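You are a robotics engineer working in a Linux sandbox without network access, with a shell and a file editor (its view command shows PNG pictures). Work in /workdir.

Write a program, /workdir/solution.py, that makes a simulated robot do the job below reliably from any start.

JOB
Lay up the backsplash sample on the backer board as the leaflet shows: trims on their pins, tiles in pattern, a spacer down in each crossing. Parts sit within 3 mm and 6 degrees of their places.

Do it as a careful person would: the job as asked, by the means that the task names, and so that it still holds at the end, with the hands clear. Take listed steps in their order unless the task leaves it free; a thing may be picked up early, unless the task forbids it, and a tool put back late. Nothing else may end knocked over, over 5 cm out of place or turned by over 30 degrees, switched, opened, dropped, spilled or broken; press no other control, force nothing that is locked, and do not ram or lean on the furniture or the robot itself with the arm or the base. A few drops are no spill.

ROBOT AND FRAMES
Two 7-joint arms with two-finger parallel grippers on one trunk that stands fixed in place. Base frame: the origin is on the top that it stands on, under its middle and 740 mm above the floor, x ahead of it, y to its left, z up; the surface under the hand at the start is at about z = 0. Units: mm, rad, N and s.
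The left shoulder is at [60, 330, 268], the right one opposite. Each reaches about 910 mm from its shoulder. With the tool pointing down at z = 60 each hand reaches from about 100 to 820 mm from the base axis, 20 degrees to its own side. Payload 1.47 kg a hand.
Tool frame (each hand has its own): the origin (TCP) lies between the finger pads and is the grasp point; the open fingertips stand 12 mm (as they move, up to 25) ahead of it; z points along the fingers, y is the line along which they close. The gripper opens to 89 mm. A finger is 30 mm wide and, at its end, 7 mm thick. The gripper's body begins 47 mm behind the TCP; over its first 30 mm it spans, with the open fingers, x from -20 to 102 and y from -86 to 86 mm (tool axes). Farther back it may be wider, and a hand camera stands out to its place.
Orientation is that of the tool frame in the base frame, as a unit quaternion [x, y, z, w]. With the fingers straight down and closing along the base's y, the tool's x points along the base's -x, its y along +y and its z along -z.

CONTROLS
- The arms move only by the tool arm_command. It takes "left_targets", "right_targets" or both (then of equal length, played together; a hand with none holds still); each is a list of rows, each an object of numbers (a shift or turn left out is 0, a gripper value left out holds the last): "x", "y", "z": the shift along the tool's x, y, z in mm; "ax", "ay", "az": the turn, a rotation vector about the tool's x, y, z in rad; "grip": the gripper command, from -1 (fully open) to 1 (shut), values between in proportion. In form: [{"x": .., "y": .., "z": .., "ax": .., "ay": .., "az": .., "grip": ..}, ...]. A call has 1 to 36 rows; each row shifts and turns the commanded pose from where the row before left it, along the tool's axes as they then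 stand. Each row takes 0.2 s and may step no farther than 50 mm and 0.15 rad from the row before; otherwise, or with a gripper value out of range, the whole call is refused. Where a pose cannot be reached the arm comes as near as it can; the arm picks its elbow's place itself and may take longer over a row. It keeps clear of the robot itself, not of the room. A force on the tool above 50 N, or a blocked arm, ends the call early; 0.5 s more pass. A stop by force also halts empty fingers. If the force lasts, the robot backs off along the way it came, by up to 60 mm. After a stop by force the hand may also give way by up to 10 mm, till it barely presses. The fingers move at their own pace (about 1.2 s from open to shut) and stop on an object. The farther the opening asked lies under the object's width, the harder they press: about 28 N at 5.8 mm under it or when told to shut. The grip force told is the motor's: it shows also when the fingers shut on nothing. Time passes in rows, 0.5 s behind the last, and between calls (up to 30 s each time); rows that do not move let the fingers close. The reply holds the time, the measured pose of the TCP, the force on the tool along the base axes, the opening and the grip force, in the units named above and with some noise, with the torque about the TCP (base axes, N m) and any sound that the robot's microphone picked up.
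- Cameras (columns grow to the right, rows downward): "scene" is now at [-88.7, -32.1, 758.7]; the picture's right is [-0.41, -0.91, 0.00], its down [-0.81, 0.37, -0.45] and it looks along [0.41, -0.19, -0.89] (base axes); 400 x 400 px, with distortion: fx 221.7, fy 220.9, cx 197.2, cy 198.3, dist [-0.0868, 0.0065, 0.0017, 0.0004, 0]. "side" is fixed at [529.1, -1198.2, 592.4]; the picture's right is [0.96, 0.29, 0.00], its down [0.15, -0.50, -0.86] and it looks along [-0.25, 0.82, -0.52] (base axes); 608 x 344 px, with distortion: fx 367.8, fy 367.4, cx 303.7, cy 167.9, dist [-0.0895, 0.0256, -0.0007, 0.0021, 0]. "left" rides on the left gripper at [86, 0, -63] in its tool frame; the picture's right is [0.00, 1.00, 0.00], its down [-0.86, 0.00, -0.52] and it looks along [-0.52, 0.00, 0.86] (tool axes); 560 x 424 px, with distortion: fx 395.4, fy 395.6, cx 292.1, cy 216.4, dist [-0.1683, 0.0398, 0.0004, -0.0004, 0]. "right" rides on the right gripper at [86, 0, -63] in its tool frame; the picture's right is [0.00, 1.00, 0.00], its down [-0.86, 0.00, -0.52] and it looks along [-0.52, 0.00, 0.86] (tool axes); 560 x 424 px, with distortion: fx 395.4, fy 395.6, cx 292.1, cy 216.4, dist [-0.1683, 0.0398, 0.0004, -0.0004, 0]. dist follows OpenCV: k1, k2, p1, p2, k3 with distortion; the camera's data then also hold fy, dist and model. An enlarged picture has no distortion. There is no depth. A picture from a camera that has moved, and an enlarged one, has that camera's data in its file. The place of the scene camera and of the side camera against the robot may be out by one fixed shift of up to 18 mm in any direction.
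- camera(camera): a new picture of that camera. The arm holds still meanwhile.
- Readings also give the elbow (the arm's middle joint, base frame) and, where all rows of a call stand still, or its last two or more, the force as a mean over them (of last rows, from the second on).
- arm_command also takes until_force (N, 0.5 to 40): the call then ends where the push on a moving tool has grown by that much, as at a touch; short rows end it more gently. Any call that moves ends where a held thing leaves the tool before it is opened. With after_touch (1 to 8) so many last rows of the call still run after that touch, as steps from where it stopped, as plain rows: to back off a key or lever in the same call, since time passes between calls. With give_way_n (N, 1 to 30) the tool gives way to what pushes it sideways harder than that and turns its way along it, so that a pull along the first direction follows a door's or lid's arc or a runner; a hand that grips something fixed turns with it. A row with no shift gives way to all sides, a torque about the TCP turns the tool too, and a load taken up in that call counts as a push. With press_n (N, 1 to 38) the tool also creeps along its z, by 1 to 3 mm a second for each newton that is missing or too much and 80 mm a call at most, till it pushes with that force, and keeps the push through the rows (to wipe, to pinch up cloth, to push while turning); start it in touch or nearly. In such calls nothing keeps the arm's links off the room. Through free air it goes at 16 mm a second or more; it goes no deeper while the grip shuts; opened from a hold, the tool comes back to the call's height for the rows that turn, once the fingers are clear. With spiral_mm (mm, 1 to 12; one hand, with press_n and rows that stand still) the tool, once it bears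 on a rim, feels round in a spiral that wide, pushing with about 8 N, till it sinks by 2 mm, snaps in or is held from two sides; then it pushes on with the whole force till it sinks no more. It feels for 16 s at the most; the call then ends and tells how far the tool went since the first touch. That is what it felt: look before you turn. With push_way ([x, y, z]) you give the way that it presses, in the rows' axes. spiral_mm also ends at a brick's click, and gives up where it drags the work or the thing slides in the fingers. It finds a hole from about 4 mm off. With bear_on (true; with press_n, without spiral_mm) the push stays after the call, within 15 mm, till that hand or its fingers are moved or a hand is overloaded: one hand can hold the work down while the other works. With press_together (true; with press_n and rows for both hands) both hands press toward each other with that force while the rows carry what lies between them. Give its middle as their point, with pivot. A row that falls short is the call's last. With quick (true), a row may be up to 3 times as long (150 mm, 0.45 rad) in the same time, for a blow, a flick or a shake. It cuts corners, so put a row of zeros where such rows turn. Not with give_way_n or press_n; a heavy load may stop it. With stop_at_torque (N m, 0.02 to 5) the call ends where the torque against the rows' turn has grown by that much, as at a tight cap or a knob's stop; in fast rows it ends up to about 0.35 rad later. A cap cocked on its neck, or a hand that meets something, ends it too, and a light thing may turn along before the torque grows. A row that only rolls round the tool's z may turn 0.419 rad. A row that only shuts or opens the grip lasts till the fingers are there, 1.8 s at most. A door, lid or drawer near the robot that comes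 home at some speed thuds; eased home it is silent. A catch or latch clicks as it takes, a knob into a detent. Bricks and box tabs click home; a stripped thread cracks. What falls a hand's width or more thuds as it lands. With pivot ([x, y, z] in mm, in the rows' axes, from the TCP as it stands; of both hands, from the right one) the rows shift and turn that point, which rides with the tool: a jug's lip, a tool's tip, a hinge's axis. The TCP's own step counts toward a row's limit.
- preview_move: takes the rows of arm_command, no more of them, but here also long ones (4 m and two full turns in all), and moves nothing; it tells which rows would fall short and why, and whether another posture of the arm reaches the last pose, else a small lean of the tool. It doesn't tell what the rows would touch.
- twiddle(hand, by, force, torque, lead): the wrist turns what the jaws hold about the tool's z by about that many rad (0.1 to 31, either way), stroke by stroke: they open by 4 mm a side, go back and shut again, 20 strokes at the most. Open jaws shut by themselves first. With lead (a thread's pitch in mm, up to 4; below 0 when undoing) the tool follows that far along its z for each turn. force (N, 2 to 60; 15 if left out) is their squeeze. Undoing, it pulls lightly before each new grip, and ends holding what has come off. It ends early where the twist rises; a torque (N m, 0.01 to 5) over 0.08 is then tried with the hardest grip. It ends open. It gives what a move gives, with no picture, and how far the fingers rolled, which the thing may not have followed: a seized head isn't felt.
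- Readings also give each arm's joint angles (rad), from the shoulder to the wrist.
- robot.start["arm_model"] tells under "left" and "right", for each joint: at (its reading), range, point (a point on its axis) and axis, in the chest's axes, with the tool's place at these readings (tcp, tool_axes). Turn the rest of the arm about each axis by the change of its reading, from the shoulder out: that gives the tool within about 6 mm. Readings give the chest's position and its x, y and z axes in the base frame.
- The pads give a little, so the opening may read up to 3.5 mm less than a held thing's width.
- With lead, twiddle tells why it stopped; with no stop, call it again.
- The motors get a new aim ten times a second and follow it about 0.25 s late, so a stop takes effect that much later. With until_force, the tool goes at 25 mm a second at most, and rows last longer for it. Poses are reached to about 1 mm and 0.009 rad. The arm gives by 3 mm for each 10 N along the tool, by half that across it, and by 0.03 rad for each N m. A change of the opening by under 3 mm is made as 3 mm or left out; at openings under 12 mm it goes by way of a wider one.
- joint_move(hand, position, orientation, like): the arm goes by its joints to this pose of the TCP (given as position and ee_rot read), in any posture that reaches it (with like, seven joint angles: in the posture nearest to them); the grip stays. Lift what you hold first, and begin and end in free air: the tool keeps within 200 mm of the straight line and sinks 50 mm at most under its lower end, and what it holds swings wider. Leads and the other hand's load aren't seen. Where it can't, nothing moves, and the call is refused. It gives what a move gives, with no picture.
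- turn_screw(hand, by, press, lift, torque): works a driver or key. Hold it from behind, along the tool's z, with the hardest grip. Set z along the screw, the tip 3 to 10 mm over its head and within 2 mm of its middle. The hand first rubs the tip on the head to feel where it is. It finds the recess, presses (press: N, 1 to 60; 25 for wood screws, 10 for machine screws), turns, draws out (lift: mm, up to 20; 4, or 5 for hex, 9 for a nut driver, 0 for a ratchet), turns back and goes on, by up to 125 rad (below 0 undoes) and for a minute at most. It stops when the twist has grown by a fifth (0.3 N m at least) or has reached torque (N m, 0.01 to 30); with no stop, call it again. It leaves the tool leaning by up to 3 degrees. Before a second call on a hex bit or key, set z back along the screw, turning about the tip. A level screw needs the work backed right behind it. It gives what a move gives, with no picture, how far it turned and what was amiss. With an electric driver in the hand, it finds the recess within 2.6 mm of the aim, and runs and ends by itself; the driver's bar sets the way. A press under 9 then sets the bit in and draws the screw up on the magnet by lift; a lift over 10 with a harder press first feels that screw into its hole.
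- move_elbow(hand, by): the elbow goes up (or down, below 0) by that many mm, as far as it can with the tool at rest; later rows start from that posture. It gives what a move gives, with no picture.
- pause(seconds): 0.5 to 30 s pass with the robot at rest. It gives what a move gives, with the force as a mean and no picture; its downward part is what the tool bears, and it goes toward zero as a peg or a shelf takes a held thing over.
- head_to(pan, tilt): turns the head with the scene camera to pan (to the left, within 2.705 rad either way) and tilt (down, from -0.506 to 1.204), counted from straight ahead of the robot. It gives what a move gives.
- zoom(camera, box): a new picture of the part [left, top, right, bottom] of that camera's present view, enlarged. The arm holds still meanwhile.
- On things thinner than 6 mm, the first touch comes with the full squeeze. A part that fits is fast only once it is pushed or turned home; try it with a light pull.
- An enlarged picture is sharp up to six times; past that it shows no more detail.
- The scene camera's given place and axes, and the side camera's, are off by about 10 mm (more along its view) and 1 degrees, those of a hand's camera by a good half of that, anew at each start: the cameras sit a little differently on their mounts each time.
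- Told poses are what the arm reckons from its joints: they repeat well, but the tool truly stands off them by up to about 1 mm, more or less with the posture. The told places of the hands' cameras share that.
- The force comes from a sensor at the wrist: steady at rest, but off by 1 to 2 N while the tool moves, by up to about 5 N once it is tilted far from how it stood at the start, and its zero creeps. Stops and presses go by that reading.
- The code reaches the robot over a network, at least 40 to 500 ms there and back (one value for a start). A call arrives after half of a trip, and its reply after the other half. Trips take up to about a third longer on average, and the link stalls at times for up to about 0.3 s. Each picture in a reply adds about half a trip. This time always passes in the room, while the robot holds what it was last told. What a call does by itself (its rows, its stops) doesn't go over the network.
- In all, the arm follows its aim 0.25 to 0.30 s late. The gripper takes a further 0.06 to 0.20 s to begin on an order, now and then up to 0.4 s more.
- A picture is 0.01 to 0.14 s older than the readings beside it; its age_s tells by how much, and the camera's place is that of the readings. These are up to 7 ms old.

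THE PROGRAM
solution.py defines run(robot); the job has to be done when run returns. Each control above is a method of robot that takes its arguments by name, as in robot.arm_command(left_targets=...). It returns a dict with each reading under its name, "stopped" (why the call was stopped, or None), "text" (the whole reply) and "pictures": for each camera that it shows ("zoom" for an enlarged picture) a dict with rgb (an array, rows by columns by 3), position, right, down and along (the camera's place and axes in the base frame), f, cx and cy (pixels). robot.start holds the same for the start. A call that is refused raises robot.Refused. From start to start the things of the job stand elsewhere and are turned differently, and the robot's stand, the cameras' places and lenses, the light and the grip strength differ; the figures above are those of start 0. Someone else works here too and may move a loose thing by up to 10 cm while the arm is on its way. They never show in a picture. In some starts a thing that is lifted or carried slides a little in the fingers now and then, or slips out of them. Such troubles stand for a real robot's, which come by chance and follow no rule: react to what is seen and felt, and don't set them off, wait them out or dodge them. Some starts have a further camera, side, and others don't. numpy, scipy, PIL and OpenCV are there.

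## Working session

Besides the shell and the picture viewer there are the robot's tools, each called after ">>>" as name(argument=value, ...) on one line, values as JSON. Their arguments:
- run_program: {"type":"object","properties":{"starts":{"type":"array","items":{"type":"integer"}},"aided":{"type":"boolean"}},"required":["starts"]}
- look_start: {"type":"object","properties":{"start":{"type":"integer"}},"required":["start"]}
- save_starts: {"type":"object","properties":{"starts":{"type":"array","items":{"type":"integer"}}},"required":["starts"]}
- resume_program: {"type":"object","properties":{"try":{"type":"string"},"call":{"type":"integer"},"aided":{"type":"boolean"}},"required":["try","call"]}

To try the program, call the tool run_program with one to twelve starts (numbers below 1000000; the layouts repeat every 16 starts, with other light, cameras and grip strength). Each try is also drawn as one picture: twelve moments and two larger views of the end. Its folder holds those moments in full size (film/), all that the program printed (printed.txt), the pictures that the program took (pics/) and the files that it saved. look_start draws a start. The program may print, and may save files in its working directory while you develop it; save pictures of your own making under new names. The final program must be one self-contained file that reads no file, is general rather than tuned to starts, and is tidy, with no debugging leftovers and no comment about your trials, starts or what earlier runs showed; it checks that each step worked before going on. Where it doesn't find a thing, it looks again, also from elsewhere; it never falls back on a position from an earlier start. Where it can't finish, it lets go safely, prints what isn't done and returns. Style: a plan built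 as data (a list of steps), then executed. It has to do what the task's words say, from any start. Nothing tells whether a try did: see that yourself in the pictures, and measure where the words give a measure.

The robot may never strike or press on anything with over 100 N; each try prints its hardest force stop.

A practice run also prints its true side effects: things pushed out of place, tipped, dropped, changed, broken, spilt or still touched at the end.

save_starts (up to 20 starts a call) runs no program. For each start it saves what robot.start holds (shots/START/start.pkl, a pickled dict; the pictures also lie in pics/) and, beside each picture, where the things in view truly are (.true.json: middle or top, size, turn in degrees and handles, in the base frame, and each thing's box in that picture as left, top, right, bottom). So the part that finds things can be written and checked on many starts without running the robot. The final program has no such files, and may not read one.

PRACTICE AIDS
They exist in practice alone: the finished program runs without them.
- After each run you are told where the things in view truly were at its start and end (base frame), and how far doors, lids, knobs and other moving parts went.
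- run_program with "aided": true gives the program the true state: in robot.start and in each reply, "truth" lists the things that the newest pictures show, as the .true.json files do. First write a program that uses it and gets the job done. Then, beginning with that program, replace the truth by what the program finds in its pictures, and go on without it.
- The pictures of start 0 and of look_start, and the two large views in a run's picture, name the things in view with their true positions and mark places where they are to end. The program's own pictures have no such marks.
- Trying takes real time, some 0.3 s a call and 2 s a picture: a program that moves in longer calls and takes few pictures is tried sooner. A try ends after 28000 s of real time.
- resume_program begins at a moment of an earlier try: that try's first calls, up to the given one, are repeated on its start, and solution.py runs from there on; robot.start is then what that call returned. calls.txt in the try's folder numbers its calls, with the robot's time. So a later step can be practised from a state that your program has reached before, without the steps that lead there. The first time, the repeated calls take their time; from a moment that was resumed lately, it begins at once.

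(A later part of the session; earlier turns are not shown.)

```bash
cd /workdir && cat src/p3*.py
```

```text
# -------------------------------------------------------------------------------------- vision

def spread(x, y, z, roll, pitch, yaw):
    """How far a guessed pose may be out, in mm and degrees."""
    return np.array([x, y, z, *np.radians([roll, pitch, yaw])])


def settle(errors, spreads, scale):
    """Robust least squares for changes that are expected to be within spreads of zero."""
    change = np.zeros(len(spreads))
    steps = np.eye(len(spreads)) * 1e-3
    for _ in range(4):
        now = errors(change * spreads)
        slope = np.array([errors((change + step) * spreads) - now for step in steps]).T * 1e3
        move = np.zeros(len(spreads))
        for _ in range(4):
            weighted = slope.T / (1 + ((now + slope @ move) / scale) ** 2) ** 2
            move = -np.linalg.solve(weighted @ slope + np.eye(len(spreads)), weighted @ now + change)
        change += move
        if np.abs(slope @ move).max(initial=0) < 0.5:
            break
    return change * spreads


def strongest(profiles, is_line, offsets, expected, reaches, least):
    """Where each profile falls (or, for a line, peaks) most within reach; not a number if nowhere."""
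    response = np.where(is_line[:, None], -gaussian_filter1d(profiles, 2.2, order=2) * 20,
                        -gaussian_filter1d(profiles, 2.0, order=1) * 7)
    before, peak, after = response[:, :-2], response[:, 1:-1], response[:, 2:]
    distance = np.abs(offsets[1:-1] - np.reshape(expected, (-1, 1))) / reaches[:, None]
    merit = np.minimum(peak, 1.2) * (1 - 0.4 * distance)
    merit *= (peak > least) & (peak >= before) & (peak > after) & (distance <= 1)
    best = np.arange(len(merit)), merit.argmax(axis=1)
    bend = np.minimum(before[best] - 2 * peak[best] + after[best], -1e-9)
    return np.where(merit[best] > 0, offsets[1:-1][best[1]] + 0.25 * (before[best] - after[best]) / bend, np.nan)


@dataclass
class Match:
    """The marks of a sketch that were found in a picture."""
    points: np.ndarray
    pixels: np.ndarray
    normals: np.ndarray
    in_view: int


@dataclass
class Fit:
    at: np.ndarray
    match: Match
    hits: int
    pinning: int                # the hits that would tell of a shift in the way that shows least

    @property
    def support(self):
        return self.hits / max(self.match.in_view, 1)

    @property
    def merit(self):
        return 2 * self.hits - self.match.in_view


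class Picture:
    """A hand camera's picture, with what is needed to measure in it."""

    def __init__(self, shot, arm):
        self.arm = arm
        self.rgb = shot["rgb"]
        self.told = frame_of(shot["position"], [shot["right"], shot["down"], shot["along"]])
        self.focal = np.array([shot["f"], shot.get("fy", shot["f"])])
        self.centre = np.array([shot["cx"], shot["cy"]])
        self.lens = shot.get("dist", np.zeros(5))
        self.tool = arm.tool
        self.fingers = [finger.at(arm.tool) for finger in finger_shapes(arm.opening)]
        self.logs = np.log(self.rgb.astype(np.float32) + 3)

    @property
    def camera(self):
        return self.told @ self.arm.mount

    @property
    def eye(self):
        return self.camera[:3, 3]

    def pixels(self, points, camera=None):
        local = apply(inverse(self.camera if camera is None else camera), points)
        depth = np.maximum(local[..., 2], 1e-3)
        x, y = np.clip(local[..., 0] / depth, -1.3, 1.3), np.clip(local[..., 1] / depth, -1.3, 1.3)
        k1, k2, p1, p2, k3 = self.lens
        r2 = x * x + y * y
        gain = 1 + r2 * (k1 + r2 * (k2 + r2 * k3))
        bent = [x * gain + 2 * p1 * x * y + p2 * (r2 + 2 * x * x),
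                y * gain + 2 * p2 * x * y + p1 * (r2 + 2 * y * y)]
        return np.stack(bent, axis=-1) * self.focal + self.centre

    def shows(self, points, solids=()):
        pixels, eye = self.pixels(points), self.eye
        shown = ((pixels > 4) & (pixels < np.array(self.rgb.shape[1::-1]) - 5)).all(axis=-1)
        for solid in (*self.fingers, *solids):
            shown[shown] = ~solid.hides(eye, points[shown])
        return shown

    def sample(self, pixels):
        pixels = pixels.astype(np.float32)
        return cv2.remap(self.logs, pixels[..., 0], pixels[..., 1], cv2.INTER_LINEAR,
                         borderMode=cv2.BORDER_REPLICATE)

    def tones(self, points):
        """The logarithms of the colours at the points, counted from the board's grey."""
        return self.sample(self.pixels(points)[None])[0] - self.arm.grey

    def match(self, model, at, reach, solids):
        """Look for the model's visible marks within reach of where they are expected."""
        marks, eye = placed_sketch(at, model.sketch), self.eye
        facing = np.einsum("nfk,nk->nf", marks[:, 2:4], eye - marks[:, 0]) > 0
        keep = facing[:, 0] != facing[:, 1]
        keep[keep] = self.shows(marks[keep, 0], solids)
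        for body in model.bodies:
            keep[keep] = ~body.at(at).hides(eye, marks[keep, 0], np.inf if model.one_colour else 1)
        if not keep.any():
            return Match(np.zeros((0, 3)), np.zeros((0, 2)), np.zeros((0, 2)), 0)
        points, ways, first, second, tints = marks[keep].transpose(1, 0, 2)
        is_line = norm(first + second) < 1e-6
        outward = unit(np.cross(ways, points - eye))
        outward *= np.where(((first + second) * outward).sum(axis=1) < 0, -1, 1)[:, None]
        pixels = self.pixels(points)
        along = unit(self.pixels(points + 0.1 * ways) - pixels)
        normals = along[:, ::-1] * (-1, 1)
        per_mm = ((self.pixels(points + 0.1 * outward) - pixels) * normals).sum(axis=1) * 10
        normals *= np.sign(per_mm)[:, None]
        reaches = np.clip(reach * np.abs(per_mm), 1.5, 40)
        offsets = np.arange(-np.ceil(reaches.max()) - 4, np.ceil(reaches.max()) + 4.1, 0.5)
        across = pixels[:, None] + normals[:, None] * offsets[:, None]
        slide = along[:, None] * np.where(is_line, 1.6, 0.5)[:, None, None]
        colours = np.mean([self.sample(across + k * slide) for k in range(-2, 3)], axis=0)
        # Edges are picked in the logarithms, which do not mind the light, and placed in plain colours,
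        # where blur favours neither side.
        rough = strongest(np.einsum("nsk,nk->ns", colours, tints), is_line, offsets, 0, reaches, 0.28)
        rows = np.flatnonzero(np.isfinite(rough))
        middle = colours[rows, np.searchsorted(offsets, rough[rows])]
        plain = np.einsum("nsk,nk->ns", np.exp(colours[rows] - middle[:, None]), tints[rows])
        fine = strongest(plain, is_line[rows], offsets, rough[rows], np.full(len(rows), 2.0), 0.1)
        found = pixels[rows] + normals[rows] * np.where(np.isfinite(fine), fine, rough[rows])[:, None]
        return Match(model.sketch[keep, 0][rows], found, normals[rows], len(points))

    def errors(self, match, at, camera=None):
        return ((self.pixels(apply(at, match.points), camera) - match.pixels) * match.normals).sum(axis=1)

    def fit(self, model, guess, spreads, reach, solids=(), pivot=None):
        """The pose near the guess at which the model agrees best with the picture.

        The spreads hold in the axes of the pivot, which is the thing's own frame if left out.
        """
        pivot = guess if pivot is None else pivot
        rest = inverse(pivot) @ guess
        per_mm = self.focal[0] / norm(guess[:3, 3] - self.eye)
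        at = guess
        for width in (reach, reach / 2, reach / 4, 1.0):
            match = self.match(model, at, max(width, 1.0), solids)
            change = settle(lambda c: self.errors(match, pivot @ twist(c) @ rest),
                            spreads, max(1.2, width * per_mm))
            at = pivot @ twist(change) @ rest
        hit, *shifted = [np.abs(self.errors(match, at @ shift)) < max(1.4, 0.5 * per_mm)
                         for shift in (pose(), pose(x=3), pose(y=3))]
        return Fit(at, match, hit.sum(), min((hit & ~still).sum() for still in shifted))

    def best_fit(self, model, guesses, spreads, reach, solids=()):
        fits = [self.fit(model, guess, spreads, reach, solids) for guess in guesses]
        return max(fits, key=lambda fit: fit.merit)


def has_hue(tones, hue):
    (least_red, most_red), (least_yellow, most_yellow) = hue
    red, yellow = tones[..., 0] - tones[..., 1], tones[..., 1] - tones[..., 2]
    return (red > least_red) & (red < most_red) & (yellow > least_yellow) & (yellow < most_yellow)


class TopView:
    """A picture as seen from straight above, on the plane z, in cells of the given size."""

    def __init__(self, picture, z, cell, solids):
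        eye, way = picture.eye, picture.camera[:3, 2]
        half = 1.15 * (eye[2] - z)
        middle = eye + way * (z - eye[2]) / way[2]
        steps = np.arange(-half, half, cell)
        self.cell = cell
        self.points = middle + np.stack(np.meshgrid(steps, steps, [0.0], indexing="ij"), axis=-1)[:, :, 0]
        self.valid = picture.shows(self.points, solids)
        self.tones = cv2.GaussianBlur(picture.sample(picture.pixels(self.points)), (0, 0), 0.8)
        self.tones -= picture.arm.grey

    def scan(self, probes, tint, seeds, yaws, least):
        """Poses, best first, at which the tint falls between the probes' points, with their scores."""
        margin = int(norm(probes).max() / self.cell) + 2
        values = np.pad(np.where(self.valid, self.tones @ tint, np.nan), margin, constant_values=np.nan)
        stride, values = values.shape[1], values.ravel().astype(np.float32)
        cells = np.argwhere(seeds)
        cells = cells[cells.sum(axis=1) % 2 == 0]
        if not len(cells):
            return []
        starts = ((cells + margin) @ (stride, 1))[:, None]
        scores = []
        for yaw in yaws:
            offsets = np.rint(probes @ pose(yaw=yaw)[:2, :2].T / self.cell).astype(int) @ (stride, 1)
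            fall = np.clip(values[starts + offsets[:, 0]] - values[starts + offsets[:, 1]], 0, 1)
            scores.append(np.where(np.isnan(fall), 0.15, fall).mean(axis=1))
        best_yaw, scores = np.argmax(scores, axis=0), np.max(scores, axis=0)
        points, found = self.points[cells[:, 0], cells[:, 1]], []
        while scores.max() > least:
            best = scores.argmax()
            at = pose(*points[best, :2], 0, yaws[best_yaw[best]])
            found.append((at, scores[best]))
            scores[(np.abs(apply(inverse(at), points)[:, :2]) < np.abs(probes).max(axis=(0, 1))).all(axis=1)] = 0
        return found

    def guesses(self, kind):
        """Rough poses of the parts of a kind."""
        coloured = (has_hue(self.tones, kind.hue) & self.valid).astype(np.uint8)
        if kind.probes is not None:
            window = round(30 / self.cell)
            seeds = cv2.blur(coloured.astype(np.float32), (window, window)) > 0.3
            yaws = np.arange(0, PI, 3.6 / kind.body.half[0])
            return [at for at, _ in self.scan(kind.probes, kind.tint, seeds, yaws, 0.52)]
        count, labels = cv2.connectedComponents(coloured)
        blobs = [self.points[labels == label] for label in range(1, count)]
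        return [pose(*blob.mean(axis=0)[:2]) for blob in blobs if 180 < len(blob) * self.cell ** 2 < 2200]
```

```bash
cd /workdir && cat src/p6*.py
```

```text
# ---------------------------------------------------------------------------- knowing the bench

SURVEY_HEIGHT = 290.0
LYING_FLAT = spread(8, 8, 0.5, 0.2, 0.2, 8)
PROPPED_UP = spread(8, 8, 3, 5, 4, 8)


class Bench(Mover):
    """Finds the board, the leaflet and the loose parts, and keeps track of them."""

    def __init__(self, robot):
        super().__init__(robot)
        self.board = None
        self.leaflet = None
        self.loose = []
        self.laid = {}              # step: its part's pose in the board's frame
        self.viewpoints = []
        self.cells = None           # points all over the bench round the board
        self.is_table = None        # at which of them the table's wood has been seen
        self.worktop = None         # the area between the parts as they first lay

    def low_things(self, but=None):
        solids = [part.solid for part in self.loose if part is not but]
        return solids + self.board_solids(self.board) if self.board is not None else solids

    def board_solids(self, board):
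        laid = [step.kind.body.at(board @ at) for step, at in self.laid.items()]
        return [SLAB.at(board), BATTEN.at(board), *laid]

    def on_board(self, part):
        return SLAB.at(self.board).distance(apply(at_height(level(part.at), 1), part.kind.footprint(-3))).min() == 0

    @staticmethod
    def ground(points, solids):
        """The height of the highest of the solids under each point."""
        heights = np.zeros(len(points))
        for solid in solids:
            top = solid.frame[2, 3] + solid.middle[2] + solid.half[2]
            heights = np.maximum(heights, top * (solid.distance(points * (1, 1, 0) + (0, 0, top - 1)) == 0))
        return heights

    def screens(self):
        """The tall things that stand in the way of a view."""
        solids = [*HEAD_POST, *(arm.column_shape for arm in self.arms)]
        return solids if self.leaflet is None else [*solids, LEAFLET_SHAPE.at(self.leaflet)]

    # Choosing views.

    def look_at(self, points, height, weights=None, arm=None, yaw=None):
        """Take a picture, from a place not used before, that shows as many of the points as can be."""
        weights = np.ones(len(points)) if weights is None else weights
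        points, weights = points[weights > 0], weights[weights > 0]
        yaws = np.arange(12) * PI / 6 if yaw is None else yaw + np.array([-0.6, -0.3, 0, 0.3, 0.6])
        lows, highs = points.min(axis=0) - 250, points.max(axis=0) + 250
        places = lattice(*(np.arange(lows[k], highs[k], height / 6 + 10) for k in (0, 1)), yaws)
        radii = [norm(places[:, :2] - each.base) for each in ([arm] if arm else self.arms)]
        places = places[np.any([(radius > 230) & (radius < 740 - height / 3.3) for radius in radii], axis=0)]
        places = places[places[:, 0] > -80]
        for used_by, used in self.viewpoints:
            if arm in (None, used_by) and abs(used[2, 3] - height) < 40:
                places = places[(norm(places[:, :2] - used[:2, 3]) > 70)
                                | (np.abs(wrap(places[:, 2] - heading(used))) > 0.7)]
        ahead = np.stack([np.cos(places[:, 2]), np.sin(places[:, 2])], axis=1)
        aside, eyes, drop = ahead[:, ::-1] * (-1, 1), places[:, :2] + 86 * ahead, height + 64
        back = ((eyes * ahead).sum(axis=1)[:, None] - ahead @ points[:, :2].T) / drop
        side = np.abs((eyes * aside).sum(axis=1)[:, None] - aside @ points[:, :2].T) / drop
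        worth = np.clip(np.minimum(np.minimum(back * 10, (1 - back) * 6), (0.58 + 0.3 * back - side) * 6), 0, 1)
        routes = []
        for k in np.argsort(worth @ weights)[::-1][:250]:
            hidden = np.any([solid.hides((*eyes[k], drop), points) for solid in self.screens()], axis=0)
            tool = pose(*places[k, :2], height, places[k, 2]) @ FINGERS_DOWN
            routes.append(Route([tool], WIDEST, -(worth[k] * ~hidden) @ weights, arm))
        best = min((route.cost for route in routes), default=0)
        route = self.enter([replace(route, cost=-12 * route.cost / best) for route in routes if route.cost < 0])
        if route is None:
            return None
        self.viewpoints.append((route.arm, route.stops[0]))
        return route.arm.picture()

    def sweep(self, points, height, weights=None, most=16):
        """Pictures from one place after another till all the points have been seen."""
        weights = np.ones(len(points)) if weights is None else weights.copy()
        for _ in range(most):
            picture = self.look_at(points, height, weights) if weights.max() > 0.05 else None
            if picture is None:
                return
            yield picture
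            shown = [picture.shows(points + shift, self.screens()) & (norm(points - picture.eye) < 1.5 * picture.eye[2])
                     for shift in lattice((-25, 25), (-25, 25), (0,))]
            weights *= np.where(np.all(shown, axis=0), 0, np.where(np.any(shown, axis=0), 0.3, 0.93))

    # The board.

    def spot_board(self, picture):
        """The board's rough pose in a picture and how sure that is."""
        view = TopView(picture, BOARD_TOP, 5, self.screens())
        grey = has_hue(view.tones, ((-0.14, 0.11), (-0.14, 0.13))) & view.valid
        seeds = cv2.blur((grey | ~view.valid).astype(np.float32), (31, 31)) > (0.0 if self.laid else 0.8)
        seeds &= cv2.blur(grey.astype(np.float32), (61, 61)) > 0.1
        found = view.scan(BOARD_PROBES, NOT_WOOD, seeds, np.arange(0, 2 * PI, 0.05), 0.45)
        return found[0] if found else (None, 0)

    def board_points(self, board):
        return apply(board, lattice(np.linspace(-215, 215, 11), np.linspace(-145, 145, 7), (BOARD_TOP,)))

    def find_board(self):
        front = lattice(np.arange(100, 701, 50), np.arange(-600, 601, 50), (0,))
        weights = np.exp(-(norm(front - (330, 0, 0)) / 500) ** 2)
        for picture in itertools.chain(self.sweep(front, SAFE_HEIGHT, weights), self.sweep(front, SAFE_HEIGHT)):
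            board, sureness = self.spot_board(picture)
            for _ in range(2):
                if board is not None and sureness < 0.8:
                    picture = self.look_at(self.board_points(board), SAFE_HEIGHT)
                    board, sureness = self.spot_board(picture) if picture else (None, 0)
            if sureness > 0.72:
                self.board = board
                return
        raise Setback("the board was not found")

    def fit_board(self, picture, guess, spreads, reach, covers=()):
        """Fit the board together with the parts that are laid on it."""
        bodies, sketch = self.board_solids(np.eye(4)), BOARD_SKETCH
        for body in bodies[2:]:
            sketch = sketch[body.distance(sketch[:, 0]) > 4.5]
        sketch = np.concatenate([sketch] + [placed_sketch(at, laid.kind.model.sketch)
                                            for laid, at in self.laid.items() if laid.kind is not SPACER])
        solids = [*self.screens(), *(solid.grown(3) for solid in (*covers, *(p.solid for p in self.loose)))]
        return picture.fit(Model(sketch, bodies), guess, spreads, reach, solids, pivot=picture.tool)

    def calibrate(self, arm, views):
        """Work out from pictures of the board how the hand's camera sits, and where the board is."""
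        def errors(change):
            board = self.board @ pose(change[6], change[7], 0, change[8])
            return np.concatenate([picture.errors(match, board, picture.told @ twist(own) @ twist(change[:6]))
                                   for (picture, match), own in zip(views, change[9:].reshape(-1, 6))])

        spreads = np.concatenate([spread(6, 6, 8, 0.6, 0.6, 0.6), (15, 15, 0.05),
                                  *[spread(0.5, 0.5, 0.5, 0.08, 0.08, 0.08)] * len(views)])
        change = settle(errors, spreads, 20)
        arm.mount, arm.board = twist(change[:6]), self.board @ pose(change[6], change[7], 0, change[8])

    def learn_camera(self, arm, views, height, yaws):
        """Add views of the board to an arm's calibration.  Gives their pictures."""
        pictures = []
        for yaw in yaws:
            picture = self.look_at(self.board_points(self.board), height, arm=arm, yaw=yaw)
            if picture is None:
                continue
            pictures.append(picture)
            guess = self.board if arm.board is None else arm.board
            loose = spread(8, 8, 6, 0.8, 0.8, 1.5) / (1 if len(views) < 2 else 2)
            fit = self.fit_board(picture, guess, loose, 16 if len(views) < 2 else 8)
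            if fit.hits < 40 or fit.support < 0.35:
                continue
            face = apply(fit.at, lattice(np.linspace(-170, 170, 25), np.linspace(-80, 100, 13), (BOARD_TOP,)))
            face = face[picture.shows(face, self.screens())]
            if not views and len(face):
                arm.grey = arm.grey + np.median(picture.tones(face), axis=0)
            views.append((picture, fit.match))
            self.calibrate(arm, views)
        return pictures

    def register(self, picture, covers=()):
        """The board's pose as this very picture shows it."""
        fit = self.fit_board(picture, picture.arm.board, spread(1.2, 1.2, 0.8, 0.25, 0.25, 0.4), 3.5, covers)
        if fit.support < 0.4 and fit.match.in_view > 25:
            raise Setback("the board is not where it was")
        return fit.at

    # The leaflet.

    def find_leaflet(self, pictures):
        """Find the card's lower edge behind the board; from then on the hands may go low."""
        behind = apply(self.board, lattice(np.arange(-340, 341, 40), (170, 210, 250), (0,)))
        yaws = heading(self.board) + np.arange(-0.4, 0.41, 0.02)
        more = (self.look_at(behind, SAFE_HEIGHT, arm=pictures[0].arm) for _ in range(8))
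        fits = []
        for picture in filter(None, itertools.chain(pictures, more)):
            view = TopView(picture, 3, 4, self.screens())
            local = apply(inverse(self.board), view.points)
            seeds = (np.abs(local[..., 0]) < 260) & (np.abs(local[..., 1] - 250) < 110)
            for guess, _ in view.scan(LEAFLET_PROBES, NOT_WOOD, seeds, yaws, 0.5)[:1]:
                fit = picture.fit(CARD_MODEL, guess, spread(10, 5, 0.3, 0.1, 0.1, 2), 14, self.screens())
                corners = picture.shows(apply(fit.at, lattice((-225, 225), (0,), (0,))), self.screens())
                fits.append((fit.merit * (1 + corners.sum()), fit.at))
                behind = apply(fit.at, lattice(np.linspace(-260, 260, 9), (-30, 30), (0,)))
            if fits and fits[-1][0] > 125:
                break
        if not fits:
            raise Setback("the leaflet was not found")
        self.leaflet, self.floor = max(fits, key=lambda entry: entry[0])[1], 0.5
        self.tall += [CARD.at(self.leaflet), CARD_FOOT.at(self.leaflet)]

    # The loose parts.

    def resting_poses(self, kind, guess):
        """How a part may lie at a guessed place: flat on the lowest ground there, or on what stands higher."""
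        solids = self.board_solids(self.board) + [
            part.solid for part in self.loose if part.kind is not SPACER
            and (part.kind.width != kind.width or apart(part.at, guess) > 20)]
        spots = kind.footprint(-2)
        heights = self.ground(apply(level(guess), spots), solids)
        poses = [(at_height(level(guess), heights.min()), LYING_FLAT)]
        if np.ptp(heights) > 1:
            rise_x, rise_y, z = linprog((0, 0, 1), -(spots + (0, 0, 1)), -heights, bounds=(None, None)).x
            poses.append((at_height(level(guess), z) @ twist([0, 0, 0, *np.arctan([rise_y, -rise_x]), 0]), PROPPED_UP))
        return poses

    def measure(self, picture, kind, guess, solids, known=False):
        """Fit a loose part near a guess.  Gives its pose, or None if it is not there."""
        turns = np.arange(0, PI / 2, PI / 10) if kind is SPACER and picture.eye[2] < 220 else (0,)
        sight = apply(guess, (0, 0, kind.height)) - picture.eye
        starts = self.resting_poses(kind, guess) + [(guess, PROPPED_UP)] * int(tilt(guess) > 0.02)
        found = []
        for start, spreads in starts:
            start = pose(*sight[:2] * (start - guess)[2, 3] / sight[2]) @ start
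            fit = picture.best_fit(kind.model, [start @ pose(yaw=turn) for turn in turns], spreads, 7, solids)
            if fit.hits < 18 or fit.pinning < 3 or fit.support < (0.55 if start[2, 3] < 1 or known else 0.65):
                continue
            if known and kind is not WHITE or self.has_colour(picture, kind, fit.at, solids):
                found.append((fit.support + 0.15, level(at_height(fit.at, start[2, 3]))) if spreads is LYING_FLAT
                             else (fit.support, fit.at))
        return max(found, key=lambda entry: entry[0])[1] if found else None

    @staticmethod
    def has_colour(picture, kind, at, solids):
        face = apply(at, kind.footprint(-4, kind.height - 14 * (kind is SPACER)))
        shown = picture.shows(face, solids)
        if shown.mean() < 0.4:
            return False
        tones = picture.tones(face[shown])
        if kind is WHITE:       # the board has its hue, but is darker
            return has_hue(tones, kind.hue).mean() > 0.6 and (at[2, 3] < 1 or tones.mean() > 0.2)
        return has_hue(tones, kind.hue).mean() > 0.25

    def guesses(self, picture):
        """Kinds and rough poses of what looks like parts, on the table and, if one is lacking, on the board."""
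        for z in (0, 15) if self.laid and self.lacking() else (0,):
            view = TopView(picture, z + 10, 2.0, self.screens())
            for kind in KINDS:
                for guess in view.guesses(kind):
                    if (SLAB.at(self.board).distance(guess[:3, 3]) < 40 if z
                            else norm(self.cells - guess[:3, 3]).min() < 30):
                        yield kind, at_height(guess, z + 10 - kind.height if kind is not SPACER else z)

    def is_laid(self, kind, at):
        return any(step.kind.width == kind.width and apart(at, self.board @ laid) < 18
                   for step, laid in self.laid.items())

    def note(self, picture, wanted=None):
        """Bring the list of loose parts up to date with a picture, which has to show the wanted part."""
        solids = [*self.screens(), *self.board_solids(self.board)]
        self.is_table |= picture.shows(self.cells, solids) & has_hue(picture.tones(self.cells), WOOD_HUE)
        found = []
        for kind, guess in itertools.chain([(wanted.kind, wanted.at)] if wanted else [], self.guesses(picture)):
            if self.is_laid(kind, guess) or any(apart(guess, part.at) < 10 for part in found):
                continue
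            at = self.measure(picture, kind, guess, solids, wanted is not None and guess is wanted.at)
            if at is not None and not self.is_laid(kind, at) and all(apart(at, part.at) > 14 for part in found):
                found.append(Part(kind, at, norm(at[:3, 3] - picture.eye)))
        kind = wanted and wanted.kind
        for part in list(self.loose):
            fresh = [each for each in found if apart(each.at, part.at) < 20 and each.kind.width == part.kind.width]
            if fresh:
                self.merge(part, fresh[0], part is wanted)
                found.remove(fresh[0])
            elif part is wanted or self.in_plain_view(picture, part, solids):
                self.loose.remove(part)
        self.loose += found
        if wanted and (wanted not in self.loose or wanted.kind is not kind):
            raise Setback(f"the {kind.name} is not where it was")

    @staticmethod
    def merge(part, fresh, wanted):
        if fresh.kind is GREEN or fresh.seen_from < 220:        # a glint can make green look white from afar
            part.kind = fresh.kind
        if wanted or fresh.seen_from < 1.15 * part.seen_from or apart(fresh.at, part.at) > 5:
            turn = heading(part.at) - heading(fresh.at)
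            part.at = fresh.at @ pose(yaw=turn - wrap(turn, part.kind.symmetry))
            part.seen_from = fresh.seen_from

    @staticmethod
    def in_plain_view(picture, part, solids):
        points = apply(part.at, part.kind.footprint(3, part.kind.height))
        near = norm(part.at[:3, 3] - picture.eye) < max(1.1 * part.seen_from, 230)
        return near and picture.shows(points, solids).mean() > 0.9

    def lacking(self):
        needed = [step.kind for step in PLAN if step not in self.laid]
        have = [part.kind for part in self.loose]
        return [kind for kind in KINDS if have.count(kind) < needed.count(kind)]

    def search(self, kinds, near=None):
        """Look over the bench, first round a place if one is given, till no part of these kinds is lacking."""
        free = np.min([solid.distance(self.cells) for solid in (*self.screens(), SLAB.at(self.board))], axis=0) > 0
        weights = free * np.exp(-(norm(self.cells - self.board[:3, 3]) / 550) ** 2)
        sweeps = [self.sweep(self.cells, height, weights) for height in (SURVEY_HEIGHT, 0.7 * SURVEY_HEIGHT)]
        if near is not None:
            self.viewpoints = []
            around = lattice(np.arange(-120, 121, 30), np.arange(-120, 121, 30), (0,))
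            sweeps.insert(0, self.sweep(around[norm(around) < 125] + (*near[:2], 0), 200, most=3))
        pictures = itertools.chain(*sweeps)
        while set(self.lacking()) & set(kinds):
            picture = next(pictures, None)
            if picture is None:
                return
            self.note(picture)

    def survey(self):
        for arm in self.arms:
            arm.follow([at_height(arm.aim, SAFE_HEIGHT)])
        for arm in sorted(self.arms, key=lambda each: -abs(each.polar(each.tool)[1])):
            self.park(arm)
        self.find_board()
        self.cells = apply(self.board, lattice(np.arange(-600, 601, 40), np.arange(-440, 441, 40), (0,)))
        self.is_table = np.zeros(len(self.cells), bool)
        pictures = []
        for arm in sorted(self.arms, key=lambda each: each.polar(self.board)[0]):
            views, outward = [], arm.polar(self.board)[1]
            pictures += self.learn_camera(arm, views, SAFE_HEIGHT, outward + np.array([-1.6, 1.6]))
            if self.leaflet is None:
                self.board = self.board if arm.board is None else arm.board
                self.find_leaflet(list(pictures))
            pictures += self.learn_camera(arm, views, 160, outward + np.array([2.4, 0.8, -0.8, -2.4]))
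            if arm.board is None:
                raise Setback(f"the {arm.side} camera could not be calibrated")
        for picture in pictures:
            self.note(picture)
        self.search(KINDS)
        self.worktop = Delaunay([point[:2] for point in (*self.board_points(self.board),
                                                         *(part.at[:3, 3] for part in self.loose))])
```

```bash
cd /workdir && cat src/p7*.py src/p8*.py
```

```text
# ------------------------------------------------------------------------------- handling parts

HOVER_HEIGHT = 15.0         # a held part is lined up this far over its place
IN_HAND = spread(5, 0.4, 2, 0.5, 5, 0.5)
SPACER_IN_HAND = spread(3, 0.4, 2, 0.5, 5, 4)


class Handler(Bench):
    """Picks parts up, carries them, sets them down and slides them."""

    def __init__(self, robot):
        super().__init__(robot)
        self.held = None            # the route on which a part is in the fingers
        self.variety = 0.0          # grows with each setback, so that other routes get their turn
        self.chance = np.random.default_rng(0)

    def carry_routes(self, part, place=None, plain=False):
        """Ways to pick a part up and, if a place is given, to set it down there."""
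        kind, flat, routes = part.kind, level(part.at), []
        grips = [(kind.shifts[0], 12)] if plain else itertools.product(kind.shifts, (12, 6))
        turns = [0] if place is None else np.arange(0, 2 * PI, kind.symmetry)
        for (shift, room), side, turn in itertools.product(grips, range(kind.sides), turns):
            hold = (pose(yaw=2 * PI * side / kind.sides)
                    @ pose(shift, 0, fingertip(kind.width) + kind.tip_height) @ FINGERS_DOWN)
            stops = [at_height(flat @ hold, LOOK_HEIGHT + flat[2, 3]), part.at @ hold,
                     at_height(flat, CARRY_HEIGHT) @ hold]
            cost = abs(shift) / 10 + (12 - room) / 3 + self.variety * self.chance.random()
            if place is not None:
                end = place @ pose(yaw=turn)
                stops += [at_height(end, CARRY_HEIGHT) @ hold, raised(end, HOVER_HEIGHT) @ hold, end @ hold]
                cost += apart(flat, end) / 300 + abs(wrap(heading(end) - heading(flat))) / 3
            routes.append(Route(stops, kind.width + room, cost, part=part, hold=hold, turn=turn))
        return routes

    def approach(self, parts, routes_for):
        """Bring a hand over one of the parts and look at it closely.  Gives the route on, or None."""
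        route = self.enter([route for part in parts for route in routes_for(part)])
        if route is None:
            return None
        for _ in range(4):
            arm, part, viewpoint = route.arm, route.part, route.arm.aim
            self.note(arm.picture(), part)
            route = self.enter(routes_for(part))
            if route is None:
                raise Setback(f"a {part.kind.name} lies otherwise than it seemed")
            if route.arm is arm and alike(arm.aim, viewpoint, 35, 50):
                return route
        raise Setback("no steady way to a part was found")

    def pick_up(self, route):
        arm, part, drop = route.arm, route.part, 28
        arm.go(raised(route.stops[GRASP], drop))
        self.note(arm.picture(), part)
        grasp = part.at @ route.hold
        if not alike(grasp, route.stops[GRASP], 5, 20 if part.kind is SPACER else 5):
            raise Setback(f"the {part.kind.name} has moved")
        if not alike(raised(grasp, drop), arm.aim, 1, 1):
            arm.go(raised(grasp, drop))
        if arm.feel_down(drop, 5) > 2.5:
            raise Setback("a finger met something on its way down")
        arm.set_opening(part.kind.width - 7)
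        if abs(arm.opening - part.kind.width + 0.5) > 3:
            arm.set_opening(route.opening)
            raise Setback(f"the fingers did not close on the {part.kind.name}")
        self.loose.remove(part)
        self.held = route

    def still_holds(self):
        return self.held is not None and self.held.arm.opening > self.held.part.kind.width - 4.5

    def carry(self):
        route = self.held
        route.arm.go(*route.legs[LIFT], route.stops[LIFT], *route.legs[CARRY], route.stops[CARRY], *route.legs[HOVER])
        if not self.still_holds():
            raise Setback(f"the {route.part.kind.name} slipped out")

    def in_hand(self, picture):
        """Where the held part is, which may have slid or turned between the pads."""
        route, kind = self.held, self.held.part.kind
        spreads = SPACER_IN_HAND if kind is SPACER else IN_HAND
        for slides, pitches in (((0, -6, 6), (0,)), (range(-24, 25, 8), (0, -0.12, 0.12, -0.25, 0.25))):
            guesses = [picture.tool @ twist([slide, 0, 15, 0, pitch, 0]) @ pose(z=-15) @ inverse(route.hold)
                       for slide in slides for pitch in pitches]
            fits = [picture.fit(kind.model, guess, spreads, 4, pivot=guess @ pose(yaw=heading(route.hold)))
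                    for guess in guesses]
            fit = max(fits, key=lambda each: each.merit)
            if fit.support > 0.6 and fit.pinning > 6:
                route.hold = inverse(fit.at) @ picture.tool
                return fit.at
        raise Setback(f"the {kind.name} is not seen between the fingers")

    def let_go(self):
        """Open the fingers and lift them off the part.  Gives the part, loose again."""
        route, arm, part = self.held, self.held.arm, self.held.part
        part.at = level(arm.tool @ inverse(route.hold))
        part.at[2, 3] = self.ground(part.at[None, :3, 3], self.low_things())[0]
        arm.set_opening(part.kind.width + RELEASE)
        self.held = None
        self.loose.append(part)
        arm.go(raised(arm.aim, 24))
        return part

    def put_down(self):
        """Lower the held part onto whatever is under it."""
        arm = self.held.arm
        arm.feel_down((arm.aim @ inverse(self.held.hold))[2, 3] + 4, 4)
        return self.let_go()

    def put_back(self):
        """Return the held part along its way to where it lay."""
        route, arm = self.held, self.held.arm
        way = [route.stops[LIFT], *route.legs[CARRY]]
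        reached = np.argmin([apart(arm.aim, each) + 50 * norm(untwist(inverse(arm.aim) @ each)[3:]) for each in way])
        arm.follow([at_height(arm.aim, way[0][2, 3]), *way[reached::-1]])
        self.put_down()

    # Parts that cannot be taken straight to their place.

    def has_room(self, part, at, margin):
        """Whether the part could lie flat at the pose with the margin free round it."""
        solids = self.low_things(part)
        around, under = apply(at, part.kind.footprint(margin, 1)), apply(at, part.kind.footprint(-6))
        return (all(solid.distance(around).min() > 0 for solid in (*solids, *self.screens()))
                and (self.ground(under, solids) > at[2, 3] - 2).all())

    def free_spots(self, part, near):
        """Poses on the bare table where the part has room, the nearest first."""
        cells = self.cells[self.worktop.find_simplex(self.cells[:, :2]) >= 0]
        for cell in cells[np.argsort(norm(cells - near))]:
            if self.is_table[norm(self.cells - cell) < part.kind.body.half[0] + 10].all():
                spots = (pose(*cell, heading(self.board) + turn) for turn in np.arange(4) * PI / 4)
                yield from (spot for spot in spots if self.has_room(part, spot, 22))

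    def move_aside(self, parts, onward=None):
        """Take one of the parts to a free spot, from which it can go on to a place if one is given."""
        for part in parts:
            if not self.possible(self.carry_routes(part)):
                continue
            near = (part.at + (part.at if onward is None else onward))[:3, 3] / 2
            for spot in itertools.islice(self.free_spots(part, near), 120):
                if onward is not None and not self.possible(self.carry_routes(Part(part.kind, spot), onward, True)):
                    continue
                route = self.approach([part], lambda each, spot=spot: self.carry_routes(each, spot))
                if route is not None:
                    self.pick_up(route)
                    self.carry()
                    self.put_down()
                    return True
        return False

    def drag_routes(self, part, shift):
        """Ways to slide a part by pressing on it with shut fingers, leaning them to reach far."""
        routes, top = [], apply(part.at, (0, 0, part.kind.height + 3))
        for arm in self.arms:
            for lean, turn in ((0, 0), (0, PI / 2), (0, -PI / 2), (0, PI), (0.35, 0), (0.6, 0)):
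                touch = (pose(*top, arm.polar(part.at)[1] + turn) @ FINGERS_DOWN @ twist([0, 0, 0, 0, lean, 0])
                         @ pose(10 * (lean > 0), 0, -fingertip(0)))
                stops = [raised(touch, 60), touch, pose(*shift) @ touch]
                routes.append(Route(stops, 0, 5 * lean + self.variety * self.chance.random(), arm, part))
        return routes

    def drag(self, part, shift):
        route = self.approach([part], lambda each: self.drag_routes(each, shift))
        if route is None:
            return False
        arm = route.arm
        arm.go(raised(route.stops[1], 4))
        arm.feel_down(12, 3)
        arm.follow([pose(*shift) @ arm.aim], step=5, press_n=4, push_way=(-arm.aim[2, :3]).tolist())
        part.at = pose(*shift) @ part.at
        arm.aim = arm.tool
        arm.go(raised(arm.aim, 60))
        self.note(arm.picture(), part)
        return True

    def drag_clear(self, parts):
        """Slide one of the parts to where the fingers can take it."""
        for length, part in itertools.product((16, 30, 60, 100, 150), parts):
            for bearing in heading(part.at) + PI / 2 + np.arange(16) * PI / 8:
                shift = length * np.array([np.cos(bearing), np.sin(bearing)])
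                way = [pose(*shift * share) @ part.at for share in np.linspace(0, 1, length // 10 + 2)[1:]]
                short_of_it = Part(part.kind, pose(*shift * 0.75) @ part.at)
                if (all(self.has_room(part, at, -1 if length < 40 else 6) for at in way)
                        and self.possible([replace(route, part=part)
                                           for route in self.carry_routes(short_of_it, plain=True)])
                        and self.drag(part, shift)):
                    return True
        return False

    def fetch(self, kind, place):
        """Pick up a part of the kind and bring it over the place, clearing the board of strays first."""
        for _ in range(8):
            strays = [part for part in self.loose if self.on_board(part)]
            parts = strays or [part for part in self.loose if part.kind is kind]
            in_the_way = len(strays) > 1 or any(part.kind is not kind for part in strays)
            route = None if in_the_way else self.approach(parts, lambda part: self.carry_routes(part, place))
            if route is not None:
                self.pick_up(route)
                self.carry()
                return
            if not (self.move_aside(parts, None if in_the_way else place) or self.drag_clear(parts)):
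                break
        raise Setback(f"no {kind.name} can be brought to its place")


# -------------------------------------------------------------------------------------- the job

ATTEMPTS = 8
ON_BOARD = spread(3, 3, 0.4, 0.15, 0.15, 3)
PECKS = ((0, 0), (0, 0), (1, 0), (-1, 0), (0, 1), (0, -1), (1, 1), (-1, -1), (1, -1), (-1, 1))


class Job(Handler):
    """Lays the parts on the board and checks them there."""

    def target(self, step):
        """Where the step's part is to be set down, in the board's frame."""
        if step.kind is not SPACER:
            return pose(y=step.lead) @ step.place
        corners = np.vstack([apply(at, lattice(*((-half, half) for half in laid.kind.body.half[:2]), (0,)))
                             for laid, at in self.laid.items() if laid.lead])
        return pose(*corners[np.argsort(norm(corners - step.place[:3, 3]))[:4]].mean(axis=0))

    def line_up(self, place):
        """The tool pose that puts the held part at the place, from pictures that show part and board."""
        arm, kind = self.held.arm, self.held.part.kind
        for _ in range(4):
            picture = arm.picture()
            at = self.in_hand(picture)
            board = self.register(picture, [kind.body.at(at)])
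            seen = inverse(board) @ at
            seen = level(seen) if tilt(seen) < 0.035 else seen
            board = level(board)
            goal = board @ place @ pose(yaw=self.held.turn) @ inverse(seen) @ inverse(board) @ picture.tool
            if tilt(goal) > 0.3 or apart(goal, picture.tool) > 35:
                raise Setback(f"the {kind.name} has slid too far in the fingers")
            if alike(raised(goal, HOVER_HEIGHT), picture.tool, 3, 2):
                return goal
            arm.go(raised(goal, HOVER_HEIGHT))
        raise Setback(f"the {kind.name} does not line up")

    def seat(self, step, place):
        """Lower the held part till it is down, starting afresh whenever it lands on something."""
        arm = self.held.arm
        inward = -2.5 * np.sign(step.x) * (step.lead > 0)        # keeps a tile off the trim beside it
        for x, y in PECKS:
            goal = self.line_up(place)
            start = pose(*self.board[:2, :2] @ (x + inward, y), HOVER_HEIGHT - 3) @ goal
            arm.go_exactly(start)
            if arm.feel_down(HOVER_HEIGHT, 4 if step.lead else 7) < 6:
                break
            arm.go(raised(arm.aim, 5), raised(goal, HOVER_HEIGHT))
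        else:
            raise Setback(f"the {step.kind.name} does not go down")
        if step.lead:
            arm.go_exactly(at_height(goal, arm.tool[2, 3] + 0.5))

    def gauge(self, picture, part):
        """Measure a part that lies on the board.  Gives its pose in the board's frame, and that frame."""
        board = self.register(picture)
        guess = board @ at_height(inverse(self.board) @ part.at, BOARD_TOP)
        fit = picture.fit(part.kind.model, guess, ON_BOARD, 4, self.board_solids(board))
        if fit.support < 0.55 or fit.pinning < 5:
            raise Setback(f"the {part.kind.name} does not lie where it was put")
        at = level(inverse(board) @ fit.at)
        part.at = self.board @ at_height(at, BOARD_TOP)
        return at, level(board)

    def push_home(self, step, part, at, board):
        """Close the joint by pushing the tile with the back of a finger.  Gives its last measure."""
        def tool(y, lift, opening, turn):
            y += (step.kind.width + opening) / 2 + FINGER_THICKNESS
            z = BOARD_TOP + 3 + lift + fingertip(opening)
            return at_height(board @ pose(at[0, 3], y, 0, turn), z) @ FINGERS_DOWN

        route = self.enter([
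            Route([tool(y, lift, opening, turn) for y, lift in ((at[1, 3] + 6, 20), (at[1, 3] + 6, 0), (step.y + 3, 0))],
                  opening, cost, part=part) for opening, cost in ((14, 0), (0, 1)) for turn in (0, PI)])
        if route is None:
            raise Setback(f"there is no way to push the {step.kind.name} home")
        arm = route.arm
        if arm.feel_down(20, 5) > 2:
            raise Setback("a finger met something on its way down")
        arm.follow([route.stops[2]], step=3, until_force=6)
        part.at = self.board @ pose(y=step.y + 2 - at[1, 3]) @ at
        for _ in range(5):
            at, _ = self.gauge(arm.picture(), part)
            left = at[1, 3] - step.y
            if left < 0.5:
                break
            arm.follow([pose(*self.board[:2, 1] * -0.9 * left) @ arm.aim], step=2, until_force=6)
            part.at = self.board @ pose(y=-0.8 * left) @ at
        back = pose(*self.board[:2, 1] * 3) @ arm.aim
        arm.go(back, raised(back, 35))
        return self.gauge(arm.picture(), part)[0]

    @staticmethod
    def misfit(step, at):
        """How far a part is off its place: the larger of its shift in mm and its turn in degrees."""
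        turn = np.degrees(wrap(heading(at) - step.yaw, step.kind.symmetry))
        return max(apart(at, step.place), abs(turn) / (2.5 if step.kind is SPACER else 1))

    def lay(self, step, tolerance):
        place = self.target(step)
        self.fetch(step.kind, self.board @ place)
        self.seat(step, place)
        part = self.let_go()
        part.at = self.board @ place
        at, board = self.gauge(self.active.picture(), part)
        if step.lead:
            if abs(at[0, 3] - step.x) > 0.8 * tolerance or self.misfit(step, pose(y=-step.lead) @ at) > 4:
                raise Setback(f"the {step.kind.name} came to lie askew")
            at = self.push_home(step, part, at, board)
        if self.misfit(step, at) > (tolerance if step.lead else 2.4):
            raise Setback(f"the {step.kind.name} is off its place")
        self.loose.remove(part)
        self.laid[step] = at_height(at, BOARD_TOP)

    def empty_hand(self):
        """Let go of whatever is held, at a safe place, and lift the hand."""
        if self.still_holds():
            self.put_back()
        self.held = None
        if self.active is not None:
            self.withdraw(self.active)

    def carry_out(self, step):
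        """Do a step, trying again after setbacks.  Gives None, or what stood in the way in the end."""
        trouble = None
        for attempt in range(ATTEMPTS):
            self.variety = attempt // 2 * 2.0
            try:
                if trouble is not None:
                    near = self.active.tool[:3, 3]
                    self.empty_hand()
                    self.search([step.kind], near)
                self.lay(step, min(1.2 + 0.25 * attempt, 2.2))
                return None
            except Setback as setback:
                trouble = setback
        return trouble

    def stand_clear(self):
        try:
            self.empty_hand()
        except Setback as setback:
            print(f"While letting go: {setback}.")
        if self.active is not None:
            self.park(self.active)


def run(robot):
    job = Job(robot)
    try:
        job.survey()
        for step in PLAN:
            trouble = job.carry_out(step)
            if trouble is not None:
                raise trouble
    except Setback as setback:
        print(f"Stopped: {setback}.")
    job.stand_clear()
    missing = [step.name for step in PLAN if step not in job.laid]
    print("Not done: " + "; ".join(missing) if missing else "The sample is laid up.")
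```

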